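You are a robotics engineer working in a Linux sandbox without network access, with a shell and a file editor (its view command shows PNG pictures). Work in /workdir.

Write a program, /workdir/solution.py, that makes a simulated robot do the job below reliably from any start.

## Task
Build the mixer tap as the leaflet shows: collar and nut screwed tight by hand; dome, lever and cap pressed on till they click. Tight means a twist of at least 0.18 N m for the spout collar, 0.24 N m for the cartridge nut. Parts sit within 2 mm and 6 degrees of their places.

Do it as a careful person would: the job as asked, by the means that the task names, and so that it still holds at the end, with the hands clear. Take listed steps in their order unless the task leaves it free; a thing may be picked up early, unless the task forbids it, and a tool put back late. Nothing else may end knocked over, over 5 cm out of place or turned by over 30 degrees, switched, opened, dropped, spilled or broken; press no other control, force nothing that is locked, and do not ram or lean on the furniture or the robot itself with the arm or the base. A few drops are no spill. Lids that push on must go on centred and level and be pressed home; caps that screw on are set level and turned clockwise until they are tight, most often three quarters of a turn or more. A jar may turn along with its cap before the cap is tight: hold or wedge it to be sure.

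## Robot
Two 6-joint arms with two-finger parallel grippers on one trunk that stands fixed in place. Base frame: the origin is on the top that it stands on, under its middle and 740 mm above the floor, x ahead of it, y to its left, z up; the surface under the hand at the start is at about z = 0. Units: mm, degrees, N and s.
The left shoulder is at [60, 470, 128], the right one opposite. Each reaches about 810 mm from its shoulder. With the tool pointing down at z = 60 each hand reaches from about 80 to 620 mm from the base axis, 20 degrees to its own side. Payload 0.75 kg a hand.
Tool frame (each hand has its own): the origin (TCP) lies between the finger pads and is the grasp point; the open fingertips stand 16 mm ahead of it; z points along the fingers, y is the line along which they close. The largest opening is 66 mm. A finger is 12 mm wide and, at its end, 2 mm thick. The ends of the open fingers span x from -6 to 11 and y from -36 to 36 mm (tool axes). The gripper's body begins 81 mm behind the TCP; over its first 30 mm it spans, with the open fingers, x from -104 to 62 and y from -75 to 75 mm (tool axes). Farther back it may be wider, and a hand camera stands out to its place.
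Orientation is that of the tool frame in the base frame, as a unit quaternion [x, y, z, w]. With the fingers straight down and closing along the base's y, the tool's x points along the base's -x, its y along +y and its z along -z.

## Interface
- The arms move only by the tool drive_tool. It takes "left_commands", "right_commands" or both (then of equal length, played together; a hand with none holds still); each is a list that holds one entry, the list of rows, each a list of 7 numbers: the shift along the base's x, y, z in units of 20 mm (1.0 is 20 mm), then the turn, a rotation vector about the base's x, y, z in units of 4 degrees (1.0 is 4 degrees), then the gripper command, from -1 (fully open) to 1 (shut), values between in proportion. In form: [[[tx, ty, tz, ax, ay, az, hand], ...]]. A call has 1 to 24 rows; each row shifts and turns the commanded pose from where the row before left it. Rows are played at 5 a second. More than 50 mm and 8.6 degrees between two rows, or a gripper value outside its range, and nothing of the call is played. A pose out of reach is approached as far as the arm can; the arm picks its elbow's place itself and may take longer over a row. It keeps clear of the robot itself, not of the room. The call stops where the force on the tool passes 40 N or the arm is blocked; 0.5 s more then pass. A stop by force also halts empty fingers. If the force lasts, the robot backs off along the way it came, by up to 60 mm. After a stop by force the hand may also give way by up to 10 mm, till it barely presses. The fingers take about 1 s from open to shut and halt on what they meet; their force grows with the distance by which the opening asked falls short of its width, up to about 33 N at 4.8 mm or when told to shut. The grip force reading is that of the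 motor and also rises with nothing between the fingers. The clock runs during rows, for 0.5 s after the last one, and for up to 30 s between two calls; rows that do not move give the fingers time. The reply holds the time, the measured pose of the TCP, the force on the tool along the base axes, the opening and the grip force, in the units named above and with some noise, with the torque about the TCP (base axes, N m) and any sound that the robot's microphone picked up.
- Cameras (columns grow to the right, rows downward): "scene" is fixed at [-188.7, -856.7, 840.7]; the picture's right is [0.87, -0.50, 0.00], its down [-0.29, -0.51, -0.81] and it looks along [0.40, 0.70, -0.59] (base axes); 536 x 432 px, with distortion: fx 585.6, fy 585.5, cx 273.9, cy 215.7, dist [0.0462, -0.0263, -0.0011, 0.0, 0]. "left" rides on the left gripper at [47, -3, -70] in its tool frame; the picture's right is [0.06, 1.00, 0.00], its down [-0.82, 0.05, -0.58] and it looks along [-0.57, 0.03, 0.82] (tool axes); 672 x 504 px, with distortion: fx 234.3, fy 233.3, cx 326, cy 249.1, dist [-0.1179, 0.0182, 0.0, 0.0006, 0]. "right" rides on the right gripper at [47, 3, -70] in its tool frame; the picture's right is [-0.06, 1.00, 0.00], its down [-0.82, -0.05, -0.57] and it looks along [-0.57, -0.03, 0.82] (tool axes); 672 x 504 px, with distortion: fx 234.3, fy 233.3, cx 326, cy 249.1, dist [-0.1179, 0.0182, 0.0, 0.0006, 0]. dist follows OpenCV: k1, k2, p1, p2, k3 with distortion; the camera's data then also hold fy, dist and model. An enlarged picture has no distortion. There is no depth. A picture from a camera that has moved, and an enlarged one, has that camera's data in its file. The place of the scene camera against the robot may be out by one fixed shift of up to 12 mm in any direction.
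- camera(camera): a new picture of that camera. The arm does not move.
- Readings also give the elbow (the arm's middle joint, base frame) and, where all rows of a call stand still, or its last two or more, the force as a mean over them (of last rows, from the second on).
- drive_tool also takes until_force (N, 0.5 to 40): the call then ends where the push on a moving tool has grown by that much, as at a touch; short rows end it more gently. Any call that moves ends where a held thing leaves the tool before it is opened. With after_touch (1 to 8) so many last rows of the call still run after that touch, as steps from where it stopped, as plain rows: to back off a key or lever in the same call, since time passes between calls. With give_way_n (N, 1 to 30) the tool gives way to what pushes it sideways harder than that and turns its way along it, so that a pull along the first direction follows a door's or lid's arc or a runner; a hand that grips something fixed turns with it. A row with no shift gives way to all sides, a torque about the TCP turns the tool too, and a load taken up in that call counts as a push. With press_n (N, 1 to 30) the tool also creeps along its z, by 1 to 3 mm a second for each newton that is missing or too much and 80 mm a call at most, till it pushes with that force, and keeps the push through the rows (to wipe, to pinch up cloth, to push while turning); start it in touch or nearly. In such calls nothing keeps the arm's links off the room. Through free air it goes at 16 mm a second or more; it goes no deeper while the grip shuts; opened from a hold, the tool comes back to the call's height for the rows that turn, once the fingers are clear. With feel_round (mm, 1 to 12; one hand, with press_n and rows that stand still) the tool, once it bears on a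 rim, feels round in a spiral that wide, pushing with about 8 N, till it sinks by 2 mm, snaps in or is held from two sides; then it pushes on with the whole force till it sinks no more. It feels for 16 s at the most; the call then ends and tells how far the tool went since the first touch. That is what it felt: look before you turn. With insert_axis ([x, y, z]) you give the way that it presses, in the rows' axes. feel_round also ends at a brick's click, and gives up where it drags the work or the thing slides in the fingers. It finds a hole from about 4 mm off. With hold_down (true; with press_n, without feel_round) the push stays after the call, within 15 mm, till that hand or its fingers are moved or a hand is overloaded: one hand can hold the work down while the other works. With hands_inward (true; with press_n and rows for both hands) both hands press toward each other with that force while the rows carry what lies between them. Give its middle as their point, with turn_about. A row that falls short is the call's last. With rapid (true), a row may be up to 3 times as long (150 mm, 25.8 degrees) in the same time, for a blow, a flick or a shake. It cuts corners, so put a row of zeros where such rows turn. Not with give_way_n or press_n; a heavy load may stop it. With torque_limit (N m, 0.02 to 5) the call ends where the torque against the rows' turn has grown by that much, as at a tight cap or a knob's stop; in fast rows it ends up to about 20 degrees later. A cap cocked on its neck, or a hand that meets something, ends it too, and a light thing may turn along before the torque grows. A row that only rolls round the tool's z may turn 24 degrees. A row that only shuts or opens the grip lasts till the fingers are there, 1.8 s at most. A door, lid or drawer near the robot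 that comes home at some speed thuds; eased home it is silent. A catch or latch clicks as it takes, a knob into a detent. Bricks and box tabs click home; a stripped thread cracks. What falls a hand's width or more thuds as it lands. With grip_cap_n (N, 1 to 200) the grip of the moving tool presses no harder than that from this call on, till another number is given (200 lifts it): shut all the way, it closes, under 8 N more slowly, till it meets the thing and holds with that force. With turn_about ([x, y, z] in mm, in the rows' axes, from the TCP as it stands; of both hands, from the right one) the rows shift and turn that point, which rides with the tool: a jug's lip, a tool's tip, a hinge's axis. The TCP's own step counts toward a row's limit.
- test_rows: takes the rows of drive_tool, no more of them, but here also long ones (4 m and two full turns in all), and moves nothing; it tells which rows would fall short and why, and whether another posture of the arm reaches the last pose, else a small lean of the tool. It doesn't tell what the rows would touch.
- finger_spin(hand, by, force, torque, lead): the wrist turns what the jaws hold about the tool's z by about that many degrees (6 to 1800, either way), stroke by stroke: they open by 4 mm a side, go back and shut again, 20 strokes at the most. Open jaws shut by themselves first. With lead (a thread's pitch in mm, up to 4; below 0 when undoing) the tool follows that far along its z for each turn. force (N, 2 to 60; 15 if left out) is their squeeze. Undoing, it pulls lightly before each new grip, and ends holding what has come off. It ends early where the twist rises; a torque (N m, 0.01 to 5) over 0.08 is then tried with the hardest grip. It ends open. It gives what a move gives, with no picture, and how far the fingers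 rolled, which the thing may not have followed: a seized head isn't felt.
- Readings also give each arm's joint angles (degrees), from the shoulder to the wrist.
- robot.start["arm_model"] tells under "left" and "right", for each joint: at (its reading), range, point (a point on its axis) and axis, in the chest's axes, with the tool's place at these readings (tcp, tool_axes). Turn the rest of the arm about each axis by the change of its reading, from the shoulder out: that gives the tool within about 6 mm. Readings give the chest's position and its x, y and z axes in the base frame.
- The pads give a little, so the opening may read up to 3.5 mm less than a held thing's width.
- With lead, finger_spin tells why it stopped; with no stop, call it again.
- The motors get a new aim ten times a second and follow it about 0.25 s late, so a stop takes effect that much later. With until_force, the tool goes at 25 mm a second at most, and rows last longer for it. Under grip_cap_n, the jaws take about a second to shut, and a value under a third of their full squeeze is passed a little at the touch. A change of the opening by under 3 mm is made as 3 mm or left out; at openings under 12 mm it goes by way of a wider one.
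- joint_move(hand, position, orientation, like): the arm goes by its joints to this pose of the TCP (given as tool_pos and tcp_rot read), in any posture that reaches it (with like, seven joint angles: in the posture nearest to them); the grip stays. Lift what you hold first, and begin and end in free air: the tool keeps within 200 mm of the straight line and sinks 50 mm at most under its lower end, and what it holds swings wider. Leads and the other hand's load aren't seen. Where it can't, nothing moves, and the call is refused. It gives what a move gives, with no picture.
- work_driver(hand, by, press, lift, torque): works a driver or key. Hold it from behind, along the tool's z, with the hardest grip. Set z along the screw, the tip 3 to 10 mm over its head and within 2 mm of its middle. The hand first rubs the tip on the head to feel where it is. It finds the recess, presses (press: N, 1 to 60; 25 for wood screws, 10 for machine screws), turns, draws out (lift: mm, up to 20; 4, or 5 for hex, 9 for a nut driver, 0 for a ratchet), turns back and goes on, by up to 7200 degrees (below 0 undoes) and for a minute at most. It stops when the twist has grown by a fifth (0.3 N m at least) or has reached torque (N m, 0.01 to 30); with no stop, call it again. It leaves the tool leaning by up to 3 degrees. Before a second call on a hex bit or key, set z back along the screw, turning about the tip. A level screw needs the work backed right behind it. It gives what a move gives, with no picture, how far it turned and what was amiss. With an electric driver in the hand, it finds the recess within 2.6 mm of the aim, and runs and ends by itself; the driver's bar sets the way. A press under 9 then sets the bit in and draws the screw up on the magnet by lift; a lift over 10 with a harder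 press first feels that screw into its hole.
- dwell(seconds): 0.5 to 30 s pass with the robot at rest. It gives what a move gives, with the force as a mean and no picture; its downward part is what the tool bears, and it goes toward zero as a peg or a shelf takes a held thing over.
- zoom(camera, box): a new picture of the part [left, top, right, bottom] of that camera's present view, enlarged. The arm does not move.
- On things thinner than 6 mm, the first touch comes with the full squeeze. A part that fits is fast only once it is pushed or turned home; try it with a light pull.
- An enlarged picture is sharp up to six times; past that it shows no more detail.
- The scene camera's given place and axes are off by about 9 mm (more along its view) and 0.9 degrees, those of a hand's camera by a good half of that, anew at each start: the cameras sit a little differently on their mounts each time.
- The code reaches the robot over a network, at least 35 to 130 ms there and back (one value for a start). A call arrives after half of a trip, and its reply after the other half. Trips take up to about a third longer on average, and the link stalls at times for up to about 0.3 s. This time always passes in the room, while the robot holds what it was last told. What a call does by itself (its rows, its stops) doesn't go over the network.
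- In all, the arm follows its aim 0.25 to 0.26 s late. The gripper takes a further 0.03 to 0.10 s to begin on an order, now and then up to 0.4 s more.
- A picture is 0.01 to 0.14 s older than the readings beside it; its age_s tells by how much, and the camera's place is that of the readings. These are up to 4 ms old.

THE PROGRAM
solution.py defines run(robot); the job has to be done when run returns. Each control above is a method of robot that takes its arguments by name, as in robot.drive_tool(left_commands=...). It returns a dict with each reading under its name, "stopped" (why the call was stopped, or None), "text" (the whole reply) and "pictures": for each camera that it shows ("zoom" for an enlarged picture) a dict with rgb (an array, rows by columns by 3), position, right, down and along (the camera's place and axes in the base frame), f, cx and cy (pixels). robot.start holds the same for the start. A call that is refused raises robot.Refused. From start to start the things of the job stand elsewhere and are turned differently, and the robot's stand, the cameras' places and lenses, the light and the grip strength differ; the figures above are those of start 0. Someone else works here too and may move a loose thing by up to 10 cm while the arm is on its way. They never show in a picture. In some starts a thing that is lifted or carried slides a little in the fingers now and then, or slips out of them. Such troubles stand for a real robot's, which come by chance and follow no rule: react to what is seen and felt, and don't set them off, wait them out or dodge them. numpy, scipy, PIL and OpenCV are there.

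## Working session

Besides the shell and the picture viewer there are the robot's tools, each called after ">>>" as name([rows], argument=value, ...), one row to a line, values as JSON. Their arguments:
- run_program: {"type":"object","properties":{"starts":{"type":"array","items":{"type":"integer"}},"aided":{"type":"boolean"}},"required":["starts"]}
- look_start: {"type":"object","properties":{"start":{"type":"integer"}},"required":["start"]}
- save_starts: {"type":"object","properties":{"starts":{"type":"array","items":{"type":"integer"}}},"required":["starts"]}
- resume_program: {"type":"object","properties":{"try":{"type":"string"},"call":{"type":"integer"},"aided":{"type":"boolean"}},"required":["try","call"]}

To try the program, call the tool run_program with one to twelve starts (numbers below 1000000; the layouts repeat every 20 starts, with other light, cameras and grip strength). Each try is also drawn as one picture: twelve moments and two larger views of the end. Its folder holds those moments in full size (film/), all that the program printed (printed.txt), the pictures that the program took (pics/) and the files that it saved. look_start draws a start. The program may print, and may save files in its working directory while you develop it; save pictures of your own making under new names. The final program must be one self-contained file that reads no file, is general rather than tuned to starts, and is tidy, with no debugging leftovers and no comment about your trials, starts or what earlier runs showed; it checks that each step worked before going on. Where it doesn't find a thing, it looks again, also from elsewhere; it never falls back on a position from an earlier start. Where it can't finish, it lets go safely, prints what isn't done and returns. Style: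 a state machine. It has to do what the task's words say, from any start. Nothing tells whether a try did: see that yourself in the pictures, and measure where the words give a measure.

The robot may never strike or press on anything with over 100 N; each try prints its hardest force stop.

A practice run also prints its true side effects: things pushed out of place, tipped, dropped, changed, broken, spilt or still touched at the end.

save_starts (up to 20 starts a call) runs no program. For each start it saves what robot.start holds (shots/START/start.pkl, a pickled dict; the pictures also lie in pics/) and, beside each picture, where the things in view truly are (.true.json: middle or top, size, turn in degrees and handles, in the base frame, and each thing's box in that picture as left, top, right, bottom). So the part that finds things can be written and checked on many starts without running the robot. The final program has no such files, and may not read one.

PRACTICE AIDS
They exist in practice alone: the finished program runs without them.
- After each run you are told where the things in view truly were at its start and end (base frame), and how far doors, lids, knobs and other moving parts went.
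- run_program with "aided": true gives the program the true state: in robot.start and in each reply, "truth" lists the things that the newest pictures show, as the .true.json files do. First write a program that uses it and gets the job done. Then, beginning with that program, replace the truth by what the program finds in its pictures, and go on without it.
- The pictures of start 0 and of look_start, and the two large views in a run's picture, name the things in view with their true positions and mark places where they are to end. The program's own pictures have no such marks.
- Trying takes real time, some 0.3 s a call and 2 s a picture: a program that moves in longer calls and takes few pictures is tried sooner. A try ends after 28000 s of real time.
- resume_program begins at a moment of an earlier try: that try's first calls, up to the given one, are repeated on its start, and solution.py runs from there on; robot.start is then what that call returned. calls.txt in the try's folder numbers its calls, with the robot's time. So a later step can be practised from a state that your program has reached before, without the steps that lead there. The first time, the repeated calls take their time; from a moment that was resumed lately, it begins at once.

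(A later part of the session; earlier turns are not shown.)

```bash
cd /workdir
grep -v "runners\| miss" runs/029_start0/log.txt | cut -c1-170 | sed -n 3,52p; for s in 3 7 11; do grep " down " runs/029_start$s/log.txt | head -4 | cut -c1-100; done
```

```text
STATE choose lower slide ring left call 53 t 137.5 real 446
STATE examine lower slide ring left call 53 t 137.5 real 446
   examined 0.6 283 [-0.59  0.39  1.41  0.29  0.15 -0.  ]
   as collar 0.49
   part [ 99.91 270.39  25.41] tilt 0.3 yaw -0.0 truth d [ 0.1 -0.4 -0.9] tilt 0 yaw -90.0 open 65.9
STATE grasp lower slide ring left call 55 t 171.9 real 508
   plan left yaw -3 lean 20 pad [ 0.  -0.   2.5]
   refit lower slide ring 0.61 295 [-0.13 -0.43 -0.49 -0.22 -0.25 -0.  ]
   at part [-0.03  0.03 -0.55  0.1   0.18  0.03] [ 1.4 -0.5  2.3]
   refit lower slide ring 0.59 238 [ 0.28 -0.37 -0.14 -0.08 -0.18 -0.  ]
   part [ 99.99 271.37  41.36] tilt 0.2 yaw 0.0 truth d [ 0.  -0.4 -0.9] tilt 0 yaw -90.0 open 50.8
STATE bring lower slide ring left call 65 t 192.9 real 569
   setting 0.4 -55
   tap moved [ 0.01 -0.07] 0.01 tilt [-0.04 -0.07] dz -0.1
   refit lower slide ring 0.61 237 [ 0.03  0.53  0.19 -0.05 -0.09 -0.  ]
   part [ -0.57  -0.28 174.61] tilt 0.2 yaw -55.3 truth d [ 0.6 -0.7 -0.1] tilt 0 yaw -145.0 open 50.8
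STATE insert lower slide ring left call 69 t 204.2 real 606
   hover True [  0.05  -0.17 165.01] [ 3.8 -5.   1.4]
   entered [ -0.33  -0.17 157.82] [ 3.5 -4.9  1.1]
   refit lower slide ring 0.62 187 [ 0.45 -0.28 -0.39 -0.16 -0.22  0.  ]
   part [  0.12  -0.45 157.43] tilt 0.4 yaw -55.3 truth d [-0.1  0.4  0.1] tilt 0 yaw -145.0 open 50.8
   down [ 0.15 -0.2  93.35] 0.7 [-0.5  0.6  9.5]
SETBACK lower slide ring insert it does not go down
STATE recover lower slide ring left call 79 t 223.4 real 678
   refit lower slide ring 0.62 237 [-0.27  0.2   0.31  0.23  0.29 -0.  ]
   part [ -0.69   1.89 178.04] tilt 0.4 yaw -54.7 truth d [ 1.7 -0.9  0.5] tilt 0 yaw -145.0 open 50.8
STATE bring lower slide ring left call 82 t 231.2 real 716
   setting 0.4 -55
   tap moved [ 0.86 -1.35] 0.01 tilt [ 0.   -0.05] dz -0.02
   refit lower slide ring 0.62 237 [-0.09  0.04  0.01  0.02 -0.01  0.  ]
   part [  0.17  -1.76 176.69] tilt 0.1 yaw -55.3 truth d [ 0.8 -0.2 -0.2] tilt 0 yaw -145.0 open 50.8
STATE insert lower slide ring left call 85 t 233.5 real 727
   hover True [ -0.43   1.06 164.08] [ 2.7 -4.6  1. ]
   entered [ -0.52   0.43 157.43] [ 4.6 -5.9  1.5]
   refit lower slide ring 0.59 161 [-0.01 -0.3  -0.2   0.07 -0.02  0.  ]
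   part [ -0.53   0.13 157.23] tilt 0.2 yaw -55.2 truth d [ 0.5 -0.1 -0.7] tilt 0 yaw -145.0 open 50.8
   down [-0.12 -0.47 93.77] 0.7 [-1.2  2.1 10.2]
SETBACK lower slide ring insert it does not go down
STATE recover lower slide ring left call 99 t 256.8 real 814
   refit lower slide ring 0.61 236 [ 0.   -0.04  0.35 -0.05  0.05 -0.  ]
   part [  0.02   0.23 174.71] tilt 0.6 yaw -54.8 truth d [ 1.   0.7 -0.2] tilt 0 yaw -145.0 open 50.8
STATE bring lower slide ring left call 102 t 264.6 real 848
   setting 0.4 -55
   tap moved [-0.07  0.26] 0.0 tilt [-0.05 -0.07] dz -0.01
   refit lower slide ring 0.62 238 [ 0.36  0.14 -0.15  0.03 -0.01  0.  ]
   part [ -0.43   0.67 177.21] tilt 0.1 yaw -55.2 truth d [0.4 0.3 0.3] tilt 0 yaw -145.0 open 50.8
STATE insert lower slide ring left call 105 t 266.9 real 860
   hover True [ -0.09  -0.17 164.05] [ 3.  -2.9  1.3]
   entered [  0.21  -0.31 157.79] [ 1.4 -2.6  4.8]
   refit lower slide ring 0.6 116 [-0.01 -0.1  -0.05  7.06  4.6   0.09]
   down [ 0.03 -0.68 93.36] 0.7 [0.4 0.8 5.2]
   down [-0.05 -0.64 95.  ] 0.6 [-2.2  4.1 10.3]
   down [ 0.47 -1.91 93.24] 0.7 [0.4 0.2 7.3]
   down [ 0.36 -0.25 94.87] 0.6 [-2.   3.7  6. ]
   down [ 0.18 -0.92 95.17] 1.1 [-1.5  3.2  8.5]
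   down [ 0.54 -0.4  95.35] 0.4 [-3.   3.3  9.9]
   down [ 0.63 -1.51 95.78] 0.6 [-5.5  6.4 14.8]
   down [ 0.52  0.02 97.17] 1.3 [-3.2  2.3 -0.1]
   down [-0.64 -0.91 95.26] 0.5 [-2.4  3.9  8.1]
   down [ 0.24  0.73 94.63] 0.9 [-2.5  4.1 13.4]
   down [ 0.14 -0.17 94.27] 0.9 [-1.2  3.8 11.6]
   down [ 0.3  -1.35 94.97] 0.7 [-2.6  3.9 12.2]
```

```bash
cd /workdir && ls && wc -l src/*.py && cat build.sh && cat src/m_job.py
```

```text
__pycache__
build.sh
cal.py
cal2.py
cal3.py
cal4.py
cal_005_start1.pkl
cal_006_start0.pkl
cal_006_start3.pkl
cal_008_start1.pkl
cal_008_start5.pkl
data.py
dry.py
dv.py
dyn.py
dyn2.py
dyn3.py
dyn4.py
dyn5.py
dyn6.py
exp
geo.py
kin.py
lagdump.py
lagsets.pkl
lib0.py
lib1.py
map0.pkl
meas.py
mont.py
mounts.pkl
off.py
pics
runs
shots
slab1.pkl
solution.py
src
src_old1
src_old2
start0
t1.py
t10.py
t11.py
t12.py
t13.py
t14.py
t15.py
t16.py
t17.py
t18.py
t19.py
t2.py
t20.py
t21.py
t22.py
t23.py
t24.py
t25.py
t26.py
t27.py
t28.py
t29.py
t3.py
t30.py
t31.py
t4.py
t5.py
t6.py
t7.py
t8.py
t9.py
v
   211 src/a_base.py
   174 src/b_slab.py
    63 src/c_chain.py
   105 src/d_room.py
   334 src/e_arm.py
    96 src/f_survey.py
   180 src/g_shape.py
    72 src/h_parts.py
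   229 src/i_search.py
   178 src/j_handle.py
   153 src/l_screw.py
   284 src/m_job.py
    72 src/z_dev.py
  2151 total
#!/bin/sh
# build.sh [experiment.py]: with an argument builds a development version
cd /workdir
if [ -n "$1" ]; then cat src/[a-y]_*.py src/z_dev.py "$@" > solution.py; else cat src/[a-y]_*.py > solution.py; fi
python -m py_compile solution.py


# ---------------------------------------------------------------- the state machine

MOST_SETBACKS = 10      # for one part


class Job:
    """Each state does one step, checks it, and gives the next state; a setback leads to recover."""

    def __init__(self, robot):
        self.rig = Rig(robot)
        self.part, self.arm = self.rig.parts[0], self.rig.arms[0]
        self.setbacks = 0
        self.searches = 0
        self.entries = 0
        self.snaps = 0
        self.ruled_out = []

    def run(self, state):
        while state is not None:
            say_state(self, state)
            try:
                state = state()
            except Setback as setback:
                print(f"{self.part.name}, {state.__name__}: {setback}")
                say('SETBACK', self.part.name, state.__name__, setback)
                self.setbacks += 1
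                if state == self.give_up:
                    state = None
                else:
                    state = self.recover if self.setbacks < MOST_SETBACKS else self.give_up
        missing = [part.name for part in self.rig.parts if not part.done]
        print("Not done: " + ", ".join(missing) if missing else "The tap is built.")

    def nearest_arm(self, place):
        return min(self.rig.arms, key=lambda arm: size(arm.shoulder - place))

    def check_hold(self):
        """Makes sure that the part is still in the hand, and sees where; gives its pose."""
        arm, part = self.arm, self.part
        if not holds(arm, part):
            raise Setback("it has slipped out of the fingers")
        fit = find_near(arm, part, arm.tool @ arm.held, self.rig.tap_solids())
        if fit.score < GOOD_FIT - 0.1:
            raise Setback("it can't be made out between the fingers")
        arm.hold(part, fit.T)
        say_part(self, fit.T)
        return fit.T

    # finding

    def survey(self):
        survey(self.rig)
        return self.scan

    def scan(self):
        """Looks over the whole table, each time from other viewpoints."""
        views = overview(self.rig, (0, 20, -20)[self.searches % 3])
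        find_parts(self.rig, views, self.part if self.searches > 1 else None, self.ruled_out)
        self.searches += 1
        self.ruled_out = []
        return self.choose

    def choose(self):
        part = next((part for part in self.rig.parts if not part.done), None)
        if part is None:
            return self.finish
        if part is not self.part:
            self.part, self.setbacks, self.searches, self.entries = part, 0, 1, 0
        if part.T is None:
            raise Setback("it was not found")
        return self.examine

    def examine(self):
        """Looks closely at the part where it is believed to lie."""
        rig, part = self.rig, self.part
        target = carry(part.T, part.shape.core)
        arm = self.arm = self.nearest_arm(target)
        park(arm.other)
        arm.jaws = OPEN
        arm.travel(viewpoint(arm, target, 170, yaw=(0, 30, -30)[self.setbacks % 3]), rest=4)
        views = close_views(arm, part, part.T, 14)
        fit = fit_anew(part, views, part.T, rig.tap_solids())
        say('   examined', round(fit.score, 2), fit.count, gap(fit.T, part.T))
        collar = next(other for other in rig.parts if other.shape is COLLAR)
        if part.shape is RING and collar.T is not None:
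            step = pose((RING.high - COLLAR.high) * Z)
            alike = refit(collar, views, fit.T @ step, rig.tap_solids())
            say('   as collar', round(alike.score, 2))
            if alike.score > max(fit.score, GOOD_FIT):
                rig.note(part, collar.T @ inverse(step))
                rig.note(collar, alike.T)
                raise Setback("this one is the collar")
        if fit.score < GOOD_FIT:
            self.ruled_out = part.solids()[:1]
            rig.note(part, None)
            raise Setback("it is not where it was seen")
        rig.note(part, keyed(fit.T, views[0]) if part.shape is CARTRIDGE else fit.T)
        say_part(self, part.T)
        return self.grasp

    # fetching

    def grasp(self):
        """Takes the part, if possible so that it can go straight on the tap."""
        rig, part = self.rig, self.part
        plan = plan_grasp(rig, part, part.T) or plan_shift(rig, part)
        if plan is None:
            raise Setback("no hand can take it as it lies")
        arm, tool = plan
        self.arm, above = arm, approach_height(part, part.T, tool)
        say('   plan', arm.hand, 'yaw', round(hand_yaw(tool)), 'lean', round(between(tool[:3, 2], -Z)), 'pad', carry(inverse(part.T) @ tool, PAD))
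        park(arm.other)
        arm.jaws = part.opening
        arm.travel(arm.posture(raised(tool, above)), rest=3)
        fit = find_near(arm, part, part.T, rig.tap_solids())
        if fit.score < GOOD_FIT - 0.05 or between(fit.T[:3, 2], part.T[:3, 2]) > 10:
            raise Setback("it no longer lies as it did")
        tool = shifted(tool, carry(fit.T, part.grip * Z) - carry(part.T, part.grip * Z))
        rig.note(part, fit.T)
        arm.come_down(tool, PAD, (1.2, 0.8), drop=above - 5, tries=2)
        say('   at part', gap(tool, arm.tool), arm.reads('contact_force'))
        arm.set_jaws(0)
        if not holds(arm, part):
            raise Setback("the fingers did not close on it")
        arm.hold(part, part.T)
        on_holder = tilt(part.T) < 7 and (part.has_bar or part.T[2, 3] > BOARD_TOP + 6)
        rig.solids[part.name] = []
        if on_holder:
            holder = drum(part.shape.radius, 0, part.T[2, 3] + part.shape.high)
            rig.solids[part.name + "'s holder"] = [holder.placed(pose(part.T[:3, 3] * [1, 1, 0]))]
        arm.glide(raised(arm.tool, part.lift), 5, rest=3)
        self.check_hold()
        return self.bring

    def bring(self):
        """Brings the part over the tap."""
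        arm, part = self.arm, self.part
        cost, turn = setting_turn(arm, part, arm.held)
        say('   setting', round(cost, 1), round(turn))
        if cost == np.inf:
            return self.lay_down
        arm.travel(arm.posture(part.at(part.clear + 14, turn) @ inverse(arm.held)), step=22, rest=3)
        follow_tap(self.rig, arm.picture())
        T = self.check_hold()
        return self.insert if tilt(T) < 6 else self.bring

    def lay_down(self):
        """Lays the part on a free place of the board, turned so that it can be taken better."""
        rig, arm, part = self.rig, self.arm, self.part
        places = list(islice(reached_places(arm, part, arm.held, resting_places(rig, arm, part, part.T)), 12))
        place = next((place for place in places if plan_grasp(rig, part, place) is not None), (places + [part.T])[0])
        say('   place', place[:3, 3], place[:3, 2], place[:3, 0])
        arm.travel(arm.posture(raised(place, 22) @ inverse(arm.held)), step=22, rest=2)
        self.check_hold()
        arm.glide(raised(place, -1) @ inverse(arm.held), 3)
        rig.note(part, arm.tool @ arm.held)
        arm.let_go(part.opening)
        withdraw(arm)
        return self.examine

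    # mounting

    def insert(self):
        """Lowers the part onto the tap till it rests; each new try aims a little to another side."""
        rig, arm, part = self.rig, self.arm, self.part
        turn = setting_turn(arm, part, arm.held)[1]
        aim = 0.7 * min(1, self.entries) * along(bearing(arm, np.zeros(3)) + 180 + 135 * (self.entries - 1))
        self.entries, self.snaps = self.entries + 1, rig.snaps

        def tool_for(height):
            return shifted(part.at(height, turn), aim) @ inverse(arm.held)

        ok = arm.come_down(tool_for(part.entry + 2), arm.held[:3, 3], (0.7, 0.8))
        say('   hover', ok, (arm.tool @ arm.held)[:3, 3], arm.reads('contact_force'))
        arm.nudge(-8 * Z, rows=4)
        say('   entered', (arm.tool @ arm.held)[:3, 3], arm.reads('contact_force'))
        T = self.check_hold()
        if T[2, 3] > max(part.entry - 3, part.rest + 1) or tilt(T) > 8:
            raise Setback("it has caught at the rim")
        lowest = part.seat if part.shape is CARTRIDGE and abs(wrap(turn - part.turn)) < 1 else part.rest
        if T[2, 3] > lowest + 8:
            arm.glide(tool_for(lowest + 4), 3, rest=0)
        arm.glide(tool_for(lowest - 3), 3)
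        T = arm.tool @ arm.held
        say('   down', T[:3, 3], round(tilt(T), 1), arm.reads('contact_force'))
        if T[2, 3] > part.rest + 2 or not holds(arm, part):
            raise Setback("it does not go down")
        part.mounted = True
        rig.note(part, part.at(max(T[2, 3], part.seat), heading(T[:3, 0])))
        arm.let_go(part.opening)
        return self.fasten

    def fasten(self):
        if self.part.twist is not None:
            return self.screw
        if self.part.tip_gap is not None:
            return self.press
        return self.key if self.part.shape is CARTRIDGE and self.part.T[2, 3] > self.part.seat + 2 else self.inspect

    def winder(self):
        """The nearer hand, opened round the part."""
        arm = self.nearest_arm(np.zeros(3))
        if arm is not self.arm:
            withdraw(self.arm)
        self.arm = arm
        winder = Winder(arm, self.part)
        winder.reach()
        return winder

    def screw(self):
        self.winder().screw()
        self.arm.set_jaws(self.part.opening)
        return self.inspect

    def key(self):
        self.winder().key()
        self.arm.set_jaws(self.part.opening)
        return self.inspect

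    def press(self):
        if self.rig.snaps == self.snaps:
            withdraw(self.arm)
            if self.arm is not self.nearest_arm(np.zeros(3)):
                park(self.arm)
                self.arm = self.arm.other
            press_home(self.arm, self.part)
        if self.rig.snaps == self.snaps:
            raise Setback("it has not clicked")
        return self.inspect

    def inspect(self):
        """Backs away and sees whether the part sits in its place."""
        rig, arm, part = self.rig, self.arm, self.part
        rig.note(part, part.at(part.seat))
        withdraw(arm)
        if arm.jaws < OPEN:
            arm.set_jaws(OPEN)
        follow_tap(rig, arm.picture())
        screens = [solid for solid in rig.tap_solids() if solid not in rig.solids[part.name]]
        fit = refit(part, close_views(arm, part, part.T, 10), part.T, screens)
        say('   inspected', part.name, round(fit.score, 2), fit.count, gap(fit.T, part.T))
        say_part(self, fit.T)
        part.done = True
        return self.choose

    # ending, and going on after a setback

    def recover(self):
        """Gets the hand free, and goes back to the step that has to be done again."""
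        rig, arm, part = self.rig, self.arm, self.part
        if "board" not in rig.solids:
            return self.survey
        if arm.held is not None and holds(arm, part):
            T = arm.tool @ arm.held
            if size(T[:2, 3]) < 15:
                arm.glide(raised(arm.tool, max(0, part.clear + 14 - T[2, 3])), 4)
            self.check_hold()
            return self.bring
        if arm.held is not None:
            rig.note(part, None)
        arm.let_go(max(arm.jaws, part.opening))
        withdraw(arm)
        if part.mounted:
            return self.fasten
        return self.scan if part.T is None else self.examine

    def give_up(self):
        if self.arm.held is not None and holds(self.arm, self.part):
            self.lay_down()
        self.arm.let_go(OPEN)
        withdraw(self.arm)
        return self.finish() if "board" in self.rig.solids else None

    def finish(self):
        for arm in sorted(self.rig.arms, key=is_parked):
            park(arm)
        return None


def run(robot):
    job = Job(robot)
    job.run(job.survey)
```

```bash
cd /workdir && cat src/e_arm.py src/h_parts.py
```

```text
# ---------------------------------------------------------------- one arm

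ROW_UNITS = np.array([20.0, 20.0, 20.0, 4.0, 4.0, 4.0])
STIFFNESS = np.array([1.07, 4.5, 5.4, 1.0, 1.8, 0.2])       # N m a degree
DROOP = np.array([0.0, 0.217, 0.25, 1.0, 1.54, 0.0])        # degrees for each N m of the arm's own weight
FRICTION = np.array([0.18, 0.62, 0.30, 0.08, 0.20, 0.17])   # degrees that a moving joint trails by
SAG = np.array([0.0, -0.1, 0.17, 0.0, 0.0, 0.0])            # degrees beyond what the arm's weight explains
PAD = np.array([3.3, 0.0, 12.0])                            # the middle of the grip, in the tool's frame
WORK_PLACE = np.array([370.0, -30.0, 0.0])                  # in the base frame: where to look first


class Rig:
    """The robot with its newest readings, and the things round it."""

    def __init__(self, robot):
        self.robot, self.start, self.reading = robot, robot.start, robot.start
        self.parts = leaflet_parts()
        self.slab = Slab()
        self.snaps = 0
        self.solids = {"table": [box([-900, -900, -100], [900, 900, 0])]}
        self.arms = [Arm(self, "left"), Arm(self, "right")]

    def call(self, name, **arguments):
        try:
            reply = getattr(self.robot, name)(**arguments)
        except self.robot.Refused as refusal:
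            raise Setback(f"{name} was refused: {refusal}")
        if "left_tool_pos" in reply:
            self.reading = reply
        self.snaps += "snap" in reply["text"]
        return reply

    def note(self, part, T):
        """Records where a part is, or with None that this isn't known."""
        part.T = T
        self.solids[part.name] = [] if T is None else part.solids()

    def tap_solids(self):
        names = ["slab", "column"] + [part.name for part in self.parts if part.mounted]
        return [solid for name in names for solid in self.solids[name]]

    def tap_moved(self, change):
        """Keeps the frame on the tap: change takes the old coordinates to the new ones."""
        fixed = {"slab", "column"} | {part.name for part in self.parts if part.mounted}
        for arm in self.arms:
            arm.base = change @ arm.base
        for name in set(self.solids) - fixed:
            self.solids[name] = [solid.placed(change) for solid in self.solids[name]]
        for part in self.parts:
            if part.T is not None and not part.mounted:
                part.T = change @ part.T

    def obstacles(self, skip=()):
        return [solid for name, solids in self.solids.items() if name not in skip for solid in solids]


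def eased(count):
    """Shares of a way, one a row, that start and end gently."""
    return (1 - np.cos(np.linspace(0, np.pi, max(2, int(np.ceil(1.4 * count)) + 1) + 1)[1:])) / 2


class Arm:
    """Moves a hand to true poses: it knows the errors of its readings, and how its joints give."""

    def __init__(self, rig, hand):
        self.rig, self.hand, self.chain = rig, hand, Chain(rig.start, hand)
        self.given_mount = inverse(self.chain.tool(self.q)) @ camera_pose(rig.start["pictures"][hand])
        self.mount, self.offsets, self.base = self.given_mount, np.zeros(6), pose(-WORK_PLACE)
        self.sightings, self.white = [], 0.0
        self.aim = None
        self.trim = np.zeros(6)
        self.way = np.zeros(6)
        self.jaws = OPEN
        self.cargo = np.zeros((0, 3))
        self.held = None

    # what the arm knows of itself

    def reads(self, name):
        return np.array(self.rig.reading[f"{self.hand}_{name}"], float)

    @property
    def other(self):
        return next(arm for arm in self.rig.arms if arm is not self)

    @property
    def q(self):
        q = self.reads("joint angles")[JOINTS]
        T, slopes = self.chain.slopes(q)
        return q + solve(slopes[:3], self.reads("tool_pos") - T[:3, 3], 3.0)

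    @property
    def tool(self):
        return self.tool_at(self.q)

    @property
    def shoulder(self):
        return carry(self.base, self.chain.points[1])

    def tool_at(self, q):
        return self.base @ self.chain.tool(q + self.offsets)

    def slopes(self, q, point=np.zeros(3)):
        slopes = self.chain.slopes(q + self.offsets, point)[1]
        return np.vstack([self.base[:3, :3] @ slopes[:3], self.base[:3, :3] @ slopes[3:]])

    def posture(self, T, near=None):
        """The joint angles for a true pose; None unless the arm reaches it with ease."""
        T = inverse(self.base) @ T
        if not 220 < self.chain.stretch(T) < REACH - 2:
            return None
        if near is None:
            near = np.array([-heading(T[:3, 3] - 200 * T[:3, 2] - self.chain.points[1]), 15, 80, 0, 60, 0])
        q = self.chain.joints(T, near + self.offsets)
        if q is None:
            return None
        q = wrap(q + [0, 0, 0, 180, -2 * q[4], 180] if q[4] < 0 else q) - self.offsets
        inside = (q > self.chain.limits[:, 0] + 6).all() and (q < self.chain.limits[:, 1] - 6).all()
        at_ease = q[4] > 18 and abs(q[3]) < 115 and self.chain.stretch(self.chain.tool(q)) < REACH + 5
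        return q if inside and at_ease else None

    def calibrate(self):
        """Fits the joints' offsets, the arm's stand and the camera's mount to the slab's sightings."""
        def parts(x):
            return x[:6], moved(pose(-WORK_PLACE), x[6:12]), moved(self.given_mount, x[12:])

        def misses(x):
            offsets, base, mount = parts(x)
            errors = [base @ self.chain.tool(q + offsets) @ mount @ inverse(seen) for q, seen in self.sightings]
            return np.ravel([np.r_[carry(E, SLAB_TOP * Z) - SLAB_TOP * Z, 4 * rotvec(E[:3, :3])] for E in errors]) / 0.2

        spread = np.array([2, 2, 2, 3, 3, 3, 200, 200, 5, 0.5, 0.5, 30, 8, 8, 8, 0.5, 0.5, 0.5])
        x = descend(misses, 1 / spread, (np.inf, np.inf, 10, 4, 4))
        self.offsets, self.base, self.mount = parts(x)
        return np.median(np.abs(misses(x))) * 0.2

    def solids(self):
        """The room that this arm takes up."""
        T, points, _ = self.chain.frames(self.q + self.offsets)
        points = carry(self.base, points)
        hand = HAND_BODY + [box([-28, -60, -81], [32, 60, -30]), box([-15, -48, -30], [22, 48, 18])]
        return ([solid.placed(self.base @ T) for solid in hand]
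                + [rod(45, points[a], points[b]) for a, b in ((0, 1), (1, 2), (2, 4))])

    def outline(self, q, opening=None):
        """Points on the hand, on what it carries and on the forearm."""
        T, points, _ = self.chain.frames(q + self.offsets)
        forearm = points[2] + np.outer(np.linspace(0, 1, 6), points[4] - points[2])
        hand = np.vstack([hand_points(self.jaws if opening is None else opening), self.cargo])
        return carry(self.base, np.vstack([carry(T, hand)] + [forearm + 30 * d for d in (X, -X, Y, -Y, -Z)]))

    # moving

    def take_command(self):
        """Sets the commanded pose to a known one, in free air."""
        place, turn = self.reads("tool_pos") + 12 * Z, self.reads("tcp_rot")
        self.rig.call("joint_move", hand=self.hand, position=place.tolist(), orientation=turn.tolist(),
                      like=self.reads("joint angles").tolist())
        self.aim = pose(place, quaternion_matrix(turn))

    def give(self, q, point, force):
        """How far each joint yields when a point of the tool exerts a force."""
        return np.degrees(self.slopes(q, point)[:3]).T @ force / 1000 / STIFFNESS

    def command(self, q):
        """The joint angles to ask for, so that the joints come to rest at q."""
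        return q - self.chain.weight(q) * DROOP + SAG + self.trim + FRICTION * self.way

    def play(self, steps, **options):
        """Plays changes of the commanded pose, one a row."""
        grip = 1 - 2 * self.jaws / OPEN
        rows = [[*(step / ROW_UNITS).tolist(), grip] for step in steps]
        for step in steps:
            self.aim = moved(self.aim, step)
        for first in range(0, len(rows), 24):
            reply = self.rig.call("drive_tool", **{self.hand + "_commands": [rows[first:first + 24]]}, **options)
            if reply["stopped"]:
                self.aim = pose(self.reads("tool_pos"), quaternion_matrix(self.reads("tcp_rot")))
                raise Stopped(f"the {self.hand} arm stopped: {reply['stopped']}")

    def send(self, commands, rest=0, wait=0, **options):
        """Plays commanded joint angles, one a row, with still rows before and after."""
        steps, aim = [np.zeros(6)] * wait, self.aim
        for command in commands:
            step = gap(self.chain.tool(command), aim)
            pieces = int(max(size(step[:3]) / 48, size(step[3:]) / 8.4)) + 1
            steps, aim = steps + [step / pieces] * pieces, moved(aim, step)
        self.play(steps + [np.zeros(6)] * rest, **options)

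    def nudge(self, shift, rows=2, rest=1, **options):
        """Shifts the commanded pose without turning it, which the arm follows most closely."""
        step = np.r_[self.base[:3, :3].T @ shift, 0, 0, 0] / rows
        self.play([step] * rows + [np.zeros(6)] * rest, **options)

    def follow(self, postures, rest=2, pushes=None, point=PAD, **options):
        """Goes through these joint angles, one a row, making up for sag and friction.

        pushes holds, for each row, the force with which a point of the tool is to press down.
        """
        before, commands = self.q, []
        for k, q in enumerate(postures):
            self.way, before = np.where(np.abs(q - before) > 0.004, np.sign(q - before), self.way), q
            commands.append(self.command(q) + (0 if pushes is None else self.give(q, point, -pushes[k] * Z)))
        self.send(commands, rest, **options)

    def postures(self, poses):
        """The joint angles for each of a run of poses that begins where the tool is."""
        found = [self.q]
        for T in poses:
            found.append(self.posture(T, found[-1]))
            if found[-1] is None:
                raise Setback(f"the {self.hand} arm can't reach along its way")
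        return found[1:]

    def glide(self, goal, step=8.0, **how):
        """Goes straight to a pose, by about step mm a row."""
        start = self.tool
        way = gap(goal, start)
        shares = eased(max(size(way[:3]), 4 * size(way[3:])) / step)
        self.follow(self.postures(moved(start, share * way) for share in shares), **how)

    def _lifted(self, q, height):
        """A posture this much higher, drawn in toward the shoulder as far as needed."""
        T = raised(self.tool_at(q), height)
        inward = unit((self.shoulder - T[:3, 3]) * [1, 1, 0])
        postures = (self.posture(shifted(T, back * inward), q) for back in range(0, int(height) + 1, 15))
        return next((found for found in postures if found is not None), None)

    def _leg(self, a, b, step):
        """The joint angles between two postures: along a straight way if the arm can keep to one."""
        way = gap(self.tool_at(b), self.tool_at(a))
        shares = eased(max(size(way[:3]), 5 * size(way[3:]), 4 * np.abs(b - a).max()) / step)
        plain = [a + share * (b - a) for share in shares]
        straight = [self.posture(moved(self.tool_at(a), share * way), q) for share, q in zip(shares, plain)]
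        return straight if all(p is not None and np.abs(p - q).max() < 25 for p, q in zip(straight, plain)) else plain

    def route(self, goal, margin=14.0):
        """The legs of a way to a posture that keeps clear of everything; None if there is none."""
        solids, ends = self.rig.obstacles() + self.other.solids(), (self.q, goal)
        tight = np.array([[solid.distance(points).min() - 2.5 for solid in solids] for points in map(self.outline, ends)])
        places = np.array([self.tool_at(q)[:3, 3] for q in ends])

        def is_clear(a, b):
            for q in self._leg(a, b, 16):
                away = np.linalg.norm((self.tool_at(q)[:3, 3] - places)[:, :2], axis=1, keepdims=True)
                points, needs = self.outline(q), np.minimum((tight + away / 6).min(0), margin)
                if any(solid.distance(points).min() < need for solid, need in zip(solids, needs)):
                    return False
            return True

        for level in (-np.inf, places[:, 2].max(), 130, 180, 230, 280, 330):
            corners = [self._lifted(q, level - z) if level > z + 5 else q for q, z in zip(ends, places[:, 2])]
            if all(corner is not None for corner in corners):
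                corners = [ends[0], *corners, goal]
                legs = [(a, b) for a, b in zip(corners, corners[1:]) if a is not b]
                if all(is_clear(a, b) for a, b in legs):
                    return legs
        return None

    def travel(self, goal, step=34.0, rest=2):
        legs = None if goal is None else self.route(goal) or self.route(goal, 6.0)
        if legs is None:
            raise Setback(f"the {self.hand} arm finds no free way")
        self.trim = np.zeros(6)
        self.follow([q for a, b in legs for q in self._leg(a, b, step)], rest)

    def come_down(self, goal, point, within, drop=12.0, tries=4):
        """Brings a point of the tool down onto its place in shrinking steps, so that no joint turns back."""
        place = carry(goal, point)
        q = self.posture(goal, self.q)
        if q is None:
            raise Setback(f"the {self.hand} arm can't reach its place")
        slopes = self.slopes(q, point)
        side = unit(slopes[:3, 0])
        side *= np.sign(np.linalg.solve(slopes, np.r_[-Z, 0, 0, 0])[0] + 1e-9)
        self.glide(shifted(goal, (drop + 5) * Z - 4 * side), 6, rest=0)
        self.glide(shifted(goal, (drop - 2) * Z - 2.5 * side), 6, rest=1)
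        for _ in range(tries):
            miss = place - carry(self.tool, point)
            for _ in range(7):
                if miss[2] > -within[1]:
                    break
                share = 0.6 if miss[2] < -4 else 0.9
                self.nudge(miss - (1 - share) * (miss[2] * Z + max(0, miss @ side) * side))
                miss = place - carry(self.tool, point)
                say('        miss', miss, 'side', round(miss @ side, 2))
            if size(miss[:2]) < within[0] and abs(miss[2]) < 2 * within[1]:
                self.way = np.sign(np.linalg.solve(slopes, np.r_[0.3 * side - Z, 0, 0, 0]))
                self.trim += self.chain.joints(self.aim, q) - self.command(self.q)
                return True
            self.nudge(miss + (drop + 12) * Z - 8 * side, rest=0)
            self.nudge(-14 * Z + 5.5 * side, rows=3)
        return False

    def hold(self, part, T):
        """Records where a part is in the hand."""
        self.held = inverse(self.tool) @ T
        self.cargo = carry(self.held, part.shape.skin)

    def let_go(self, opening):
        self.held, self.cargo = None, np.zeros((0, 3))
        self.set_jaws(opening)

    def set_jaws(self, opening, rest=2):
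        self.jaws = opening
        self.send([], rest)

    # seeing

    def _view(self, picture):
        q = self.chain.joints(camera_pose(picture) @ inverse(self.given_mount), self.q)
        view = View(picture, self.tool_at(q) @ self.mount)
        view.q, view.arm, view.screens = q, self, self.other.solids()
        view.free = clear_of_fingers(view, self.tool_at(q), float(self.reads("opening")), 1.0)
        return view

    def picture(self):
        return self._view(self.rig.call("camera", camera=self.hand)["pictures"][self.hand])

    def close_up(self, points):
        """An enlarged picture of these points."""
        lens = View(self.rig.start["pictures"][self.hand], self.tool @ self.mount)
        pixels, full = lens.pixels(points), np.array(lens.grey.shape[::-1])
        extent = full * np.clip(((pixels.max(0) - pixels.min(0)) / full).max(), 1 / 6, 1)
        corner = np.clip((pixels.max(0) + pixels.min(0) - extent) / 2, 0, full - extent)
        frame = np.r_[corner, corner + extent].astype(int).tolist()
        return self._view(self.rig.call("zoom", camera=self.hand, box=frame)["pictures"]["zoom"])

    def facing(self, target, distance, yaw, lean, roll=0.0, aside=12.0):
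        """The tool's pose that has a target in clear view, just past the fingertips."""
        R = hand_axes(yaw, lean) @ rot(roll * Z)
        return pose(target - R @ (self.mount[:3, 3] + distance * rot(-aside * Y) @ Z), R)


# ---------------------------------------------------------------- the parts

def tube(inner, outer, bottom, top, chamfer):
    return [(inner + chamfer, bottom), (outer, bottom), (outer, top - chamfer), (outer - chamfer, top),
            (inner + chamfer, top), (inner, top - chamfer), (inner, bottom + chamfer)]


COLUMN = Shape([(0, 116), (0, 50), (29, 50), (29, 54), (26, 54), (26, 90), (22, 90), (22, 161.8), (20.8, 163),
                (19.2, 163), (18, 161.8), (18, 116)])
RING = Shape(tube(22.4, 26, 0, 5, 0.8))
SPOUT = Shape(tube(22.4, 26, 0, 48, 1.0),
              [rod(10.6, [-26, 0, 21.1], [-154, 0, 67]), drum(13.5, 46, 79.5).placed(pose(-159.7 * X)),
               drum(10.5, 79.5, 83.5).placed(pose(-159.7 * X))])
COLLAR = Shape(tube(22.4, 26.1, 0, 14, 0.9))
CARTRIDGE = Shape([(0, 4.7), (17.5, 4.7), (17.5, 39), (12, 39), (12, 63.4), (0, 63.4)],
                  [box([-4.3, -4.3, 63.4], [4.3, 4.3, 87])])
NUT = Shape([(12.4, 0), (17.4, 0), (17.4, 11.3), (20.6, 11.3), (20.6, 21.2), (19.8, 22), (13.4, 22), (12.4, 21)])
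DOME = Shape([(23.3, 0), (26, 0), (26, 12), (25.7, 14.1), (24.9, 16), (23.7, 17.7), (22, 18.9), (20.1, 19.7), (18, 20),
              (13.6, 20), (13.6, 17.4), (23.3, 17.4)])
LEVER = Shape([(0, 0), (19, 0), (19, 24.5), (17, 26.5), (4.8, 26.5), (3.8, 25.5), (3.8, 20), (0, 20)],
              [Solid(pose([-58.4, 0, 29], rot(12 * Y)), [44, 7.9, 3], False)])
CAP = Shape([(0, 0), (9.5, 0), (9.5, 7.9), (8, 9.4), (0, 9.4)])
NEST = Shape([(18.5, 4), (19, 4), (19, 12), (18.5, 12)], skip=[(19, 4), (19, 12)])


class Part:
    """A part, with what the leaflet says of it and where it is believed to be.

    heights are those of its own origin on the tap's axis: clear of the tap, where it meets the
    close fit, where it rests by its own weight, and when it is home. grip is the height on it where
    the pads go, turn its angle when home (None if that is free), lift the way up off its holder,
    and stand the height of that holder.
    """

    def __init__(self, name, shape, heights, grip, width, turn=None, lift=20.0, stand=0.0, tint="grey",
                 twist=None, tip_gap=None):
        self.name, self.shape, self.grip, self.width = name, shape, grip, width
        self.clear, self.entry, self.rest, self.seat = heights
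        self.turn, self.lift, self.stand, self.tint = turn, lift, stand, tint
        self.twist, self.tip_gap = twist, tip_gap
        self.T, self.mounted, self.done = None, False, False

    @property
    def has_bar(self):
        return self.shape in (SPOUT, LEVER)

    @property
    def opening(self):
        """How far the jaws open to pass round it."""
        return min(OPEN, self.width + 16)

    def solids(self, T=None):
        return [solid.placed(self.T if T is None else T) for solid in self.shape.solids]

    def at(self, height, turn=None):
        """Its pose on the tap's axis."""
        return pose(height * Z, rot(((self.turn or 0.0) if turn is None else turn) * Z))


def leaflet_parts():
    """The parts in the leaflet's order; twist is the torque asked of a thread, tip_gap the opening to press with."""
    return [Part("lower slide ring", RING, (163, 163, 90, 90), 2.5, 52, stand=12),
            Part("spout", SPOUT, (163, 163, 95, 95), 42, 52, turn=0, lift=62),
            Part("upper slide ring", RING, (163, 163, 143, 143), 2.5, 52, stand=12),
            Part("collar", COLLAR, (163, 163, 152.7, 148.5), 9.5, 52, twist=0.18),
            Part("cartridge", CARTRIDGE, (163, 159, 118, 113.5), 60, 24, turn=-90, stand=5, tint="blue"),
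            Part("nut", NUT, (200.5, 177, 157, 153), 19, 41, tint="brass", twist=0.24),
            Part("dome", DOME, (200.5, 175, 164.5, 163), 9.5, 52, tip_gap=29),
            Part("lever", LEVER, (200.5, 200.5, 185, 183.5), 14, 38, turn=0, lift=35, tip_gap=12),
            Part("cap", CAP, (214.5, 214.5, 211.7, 210), 6.5, 19, stand=12, tip_gap=4)]
```

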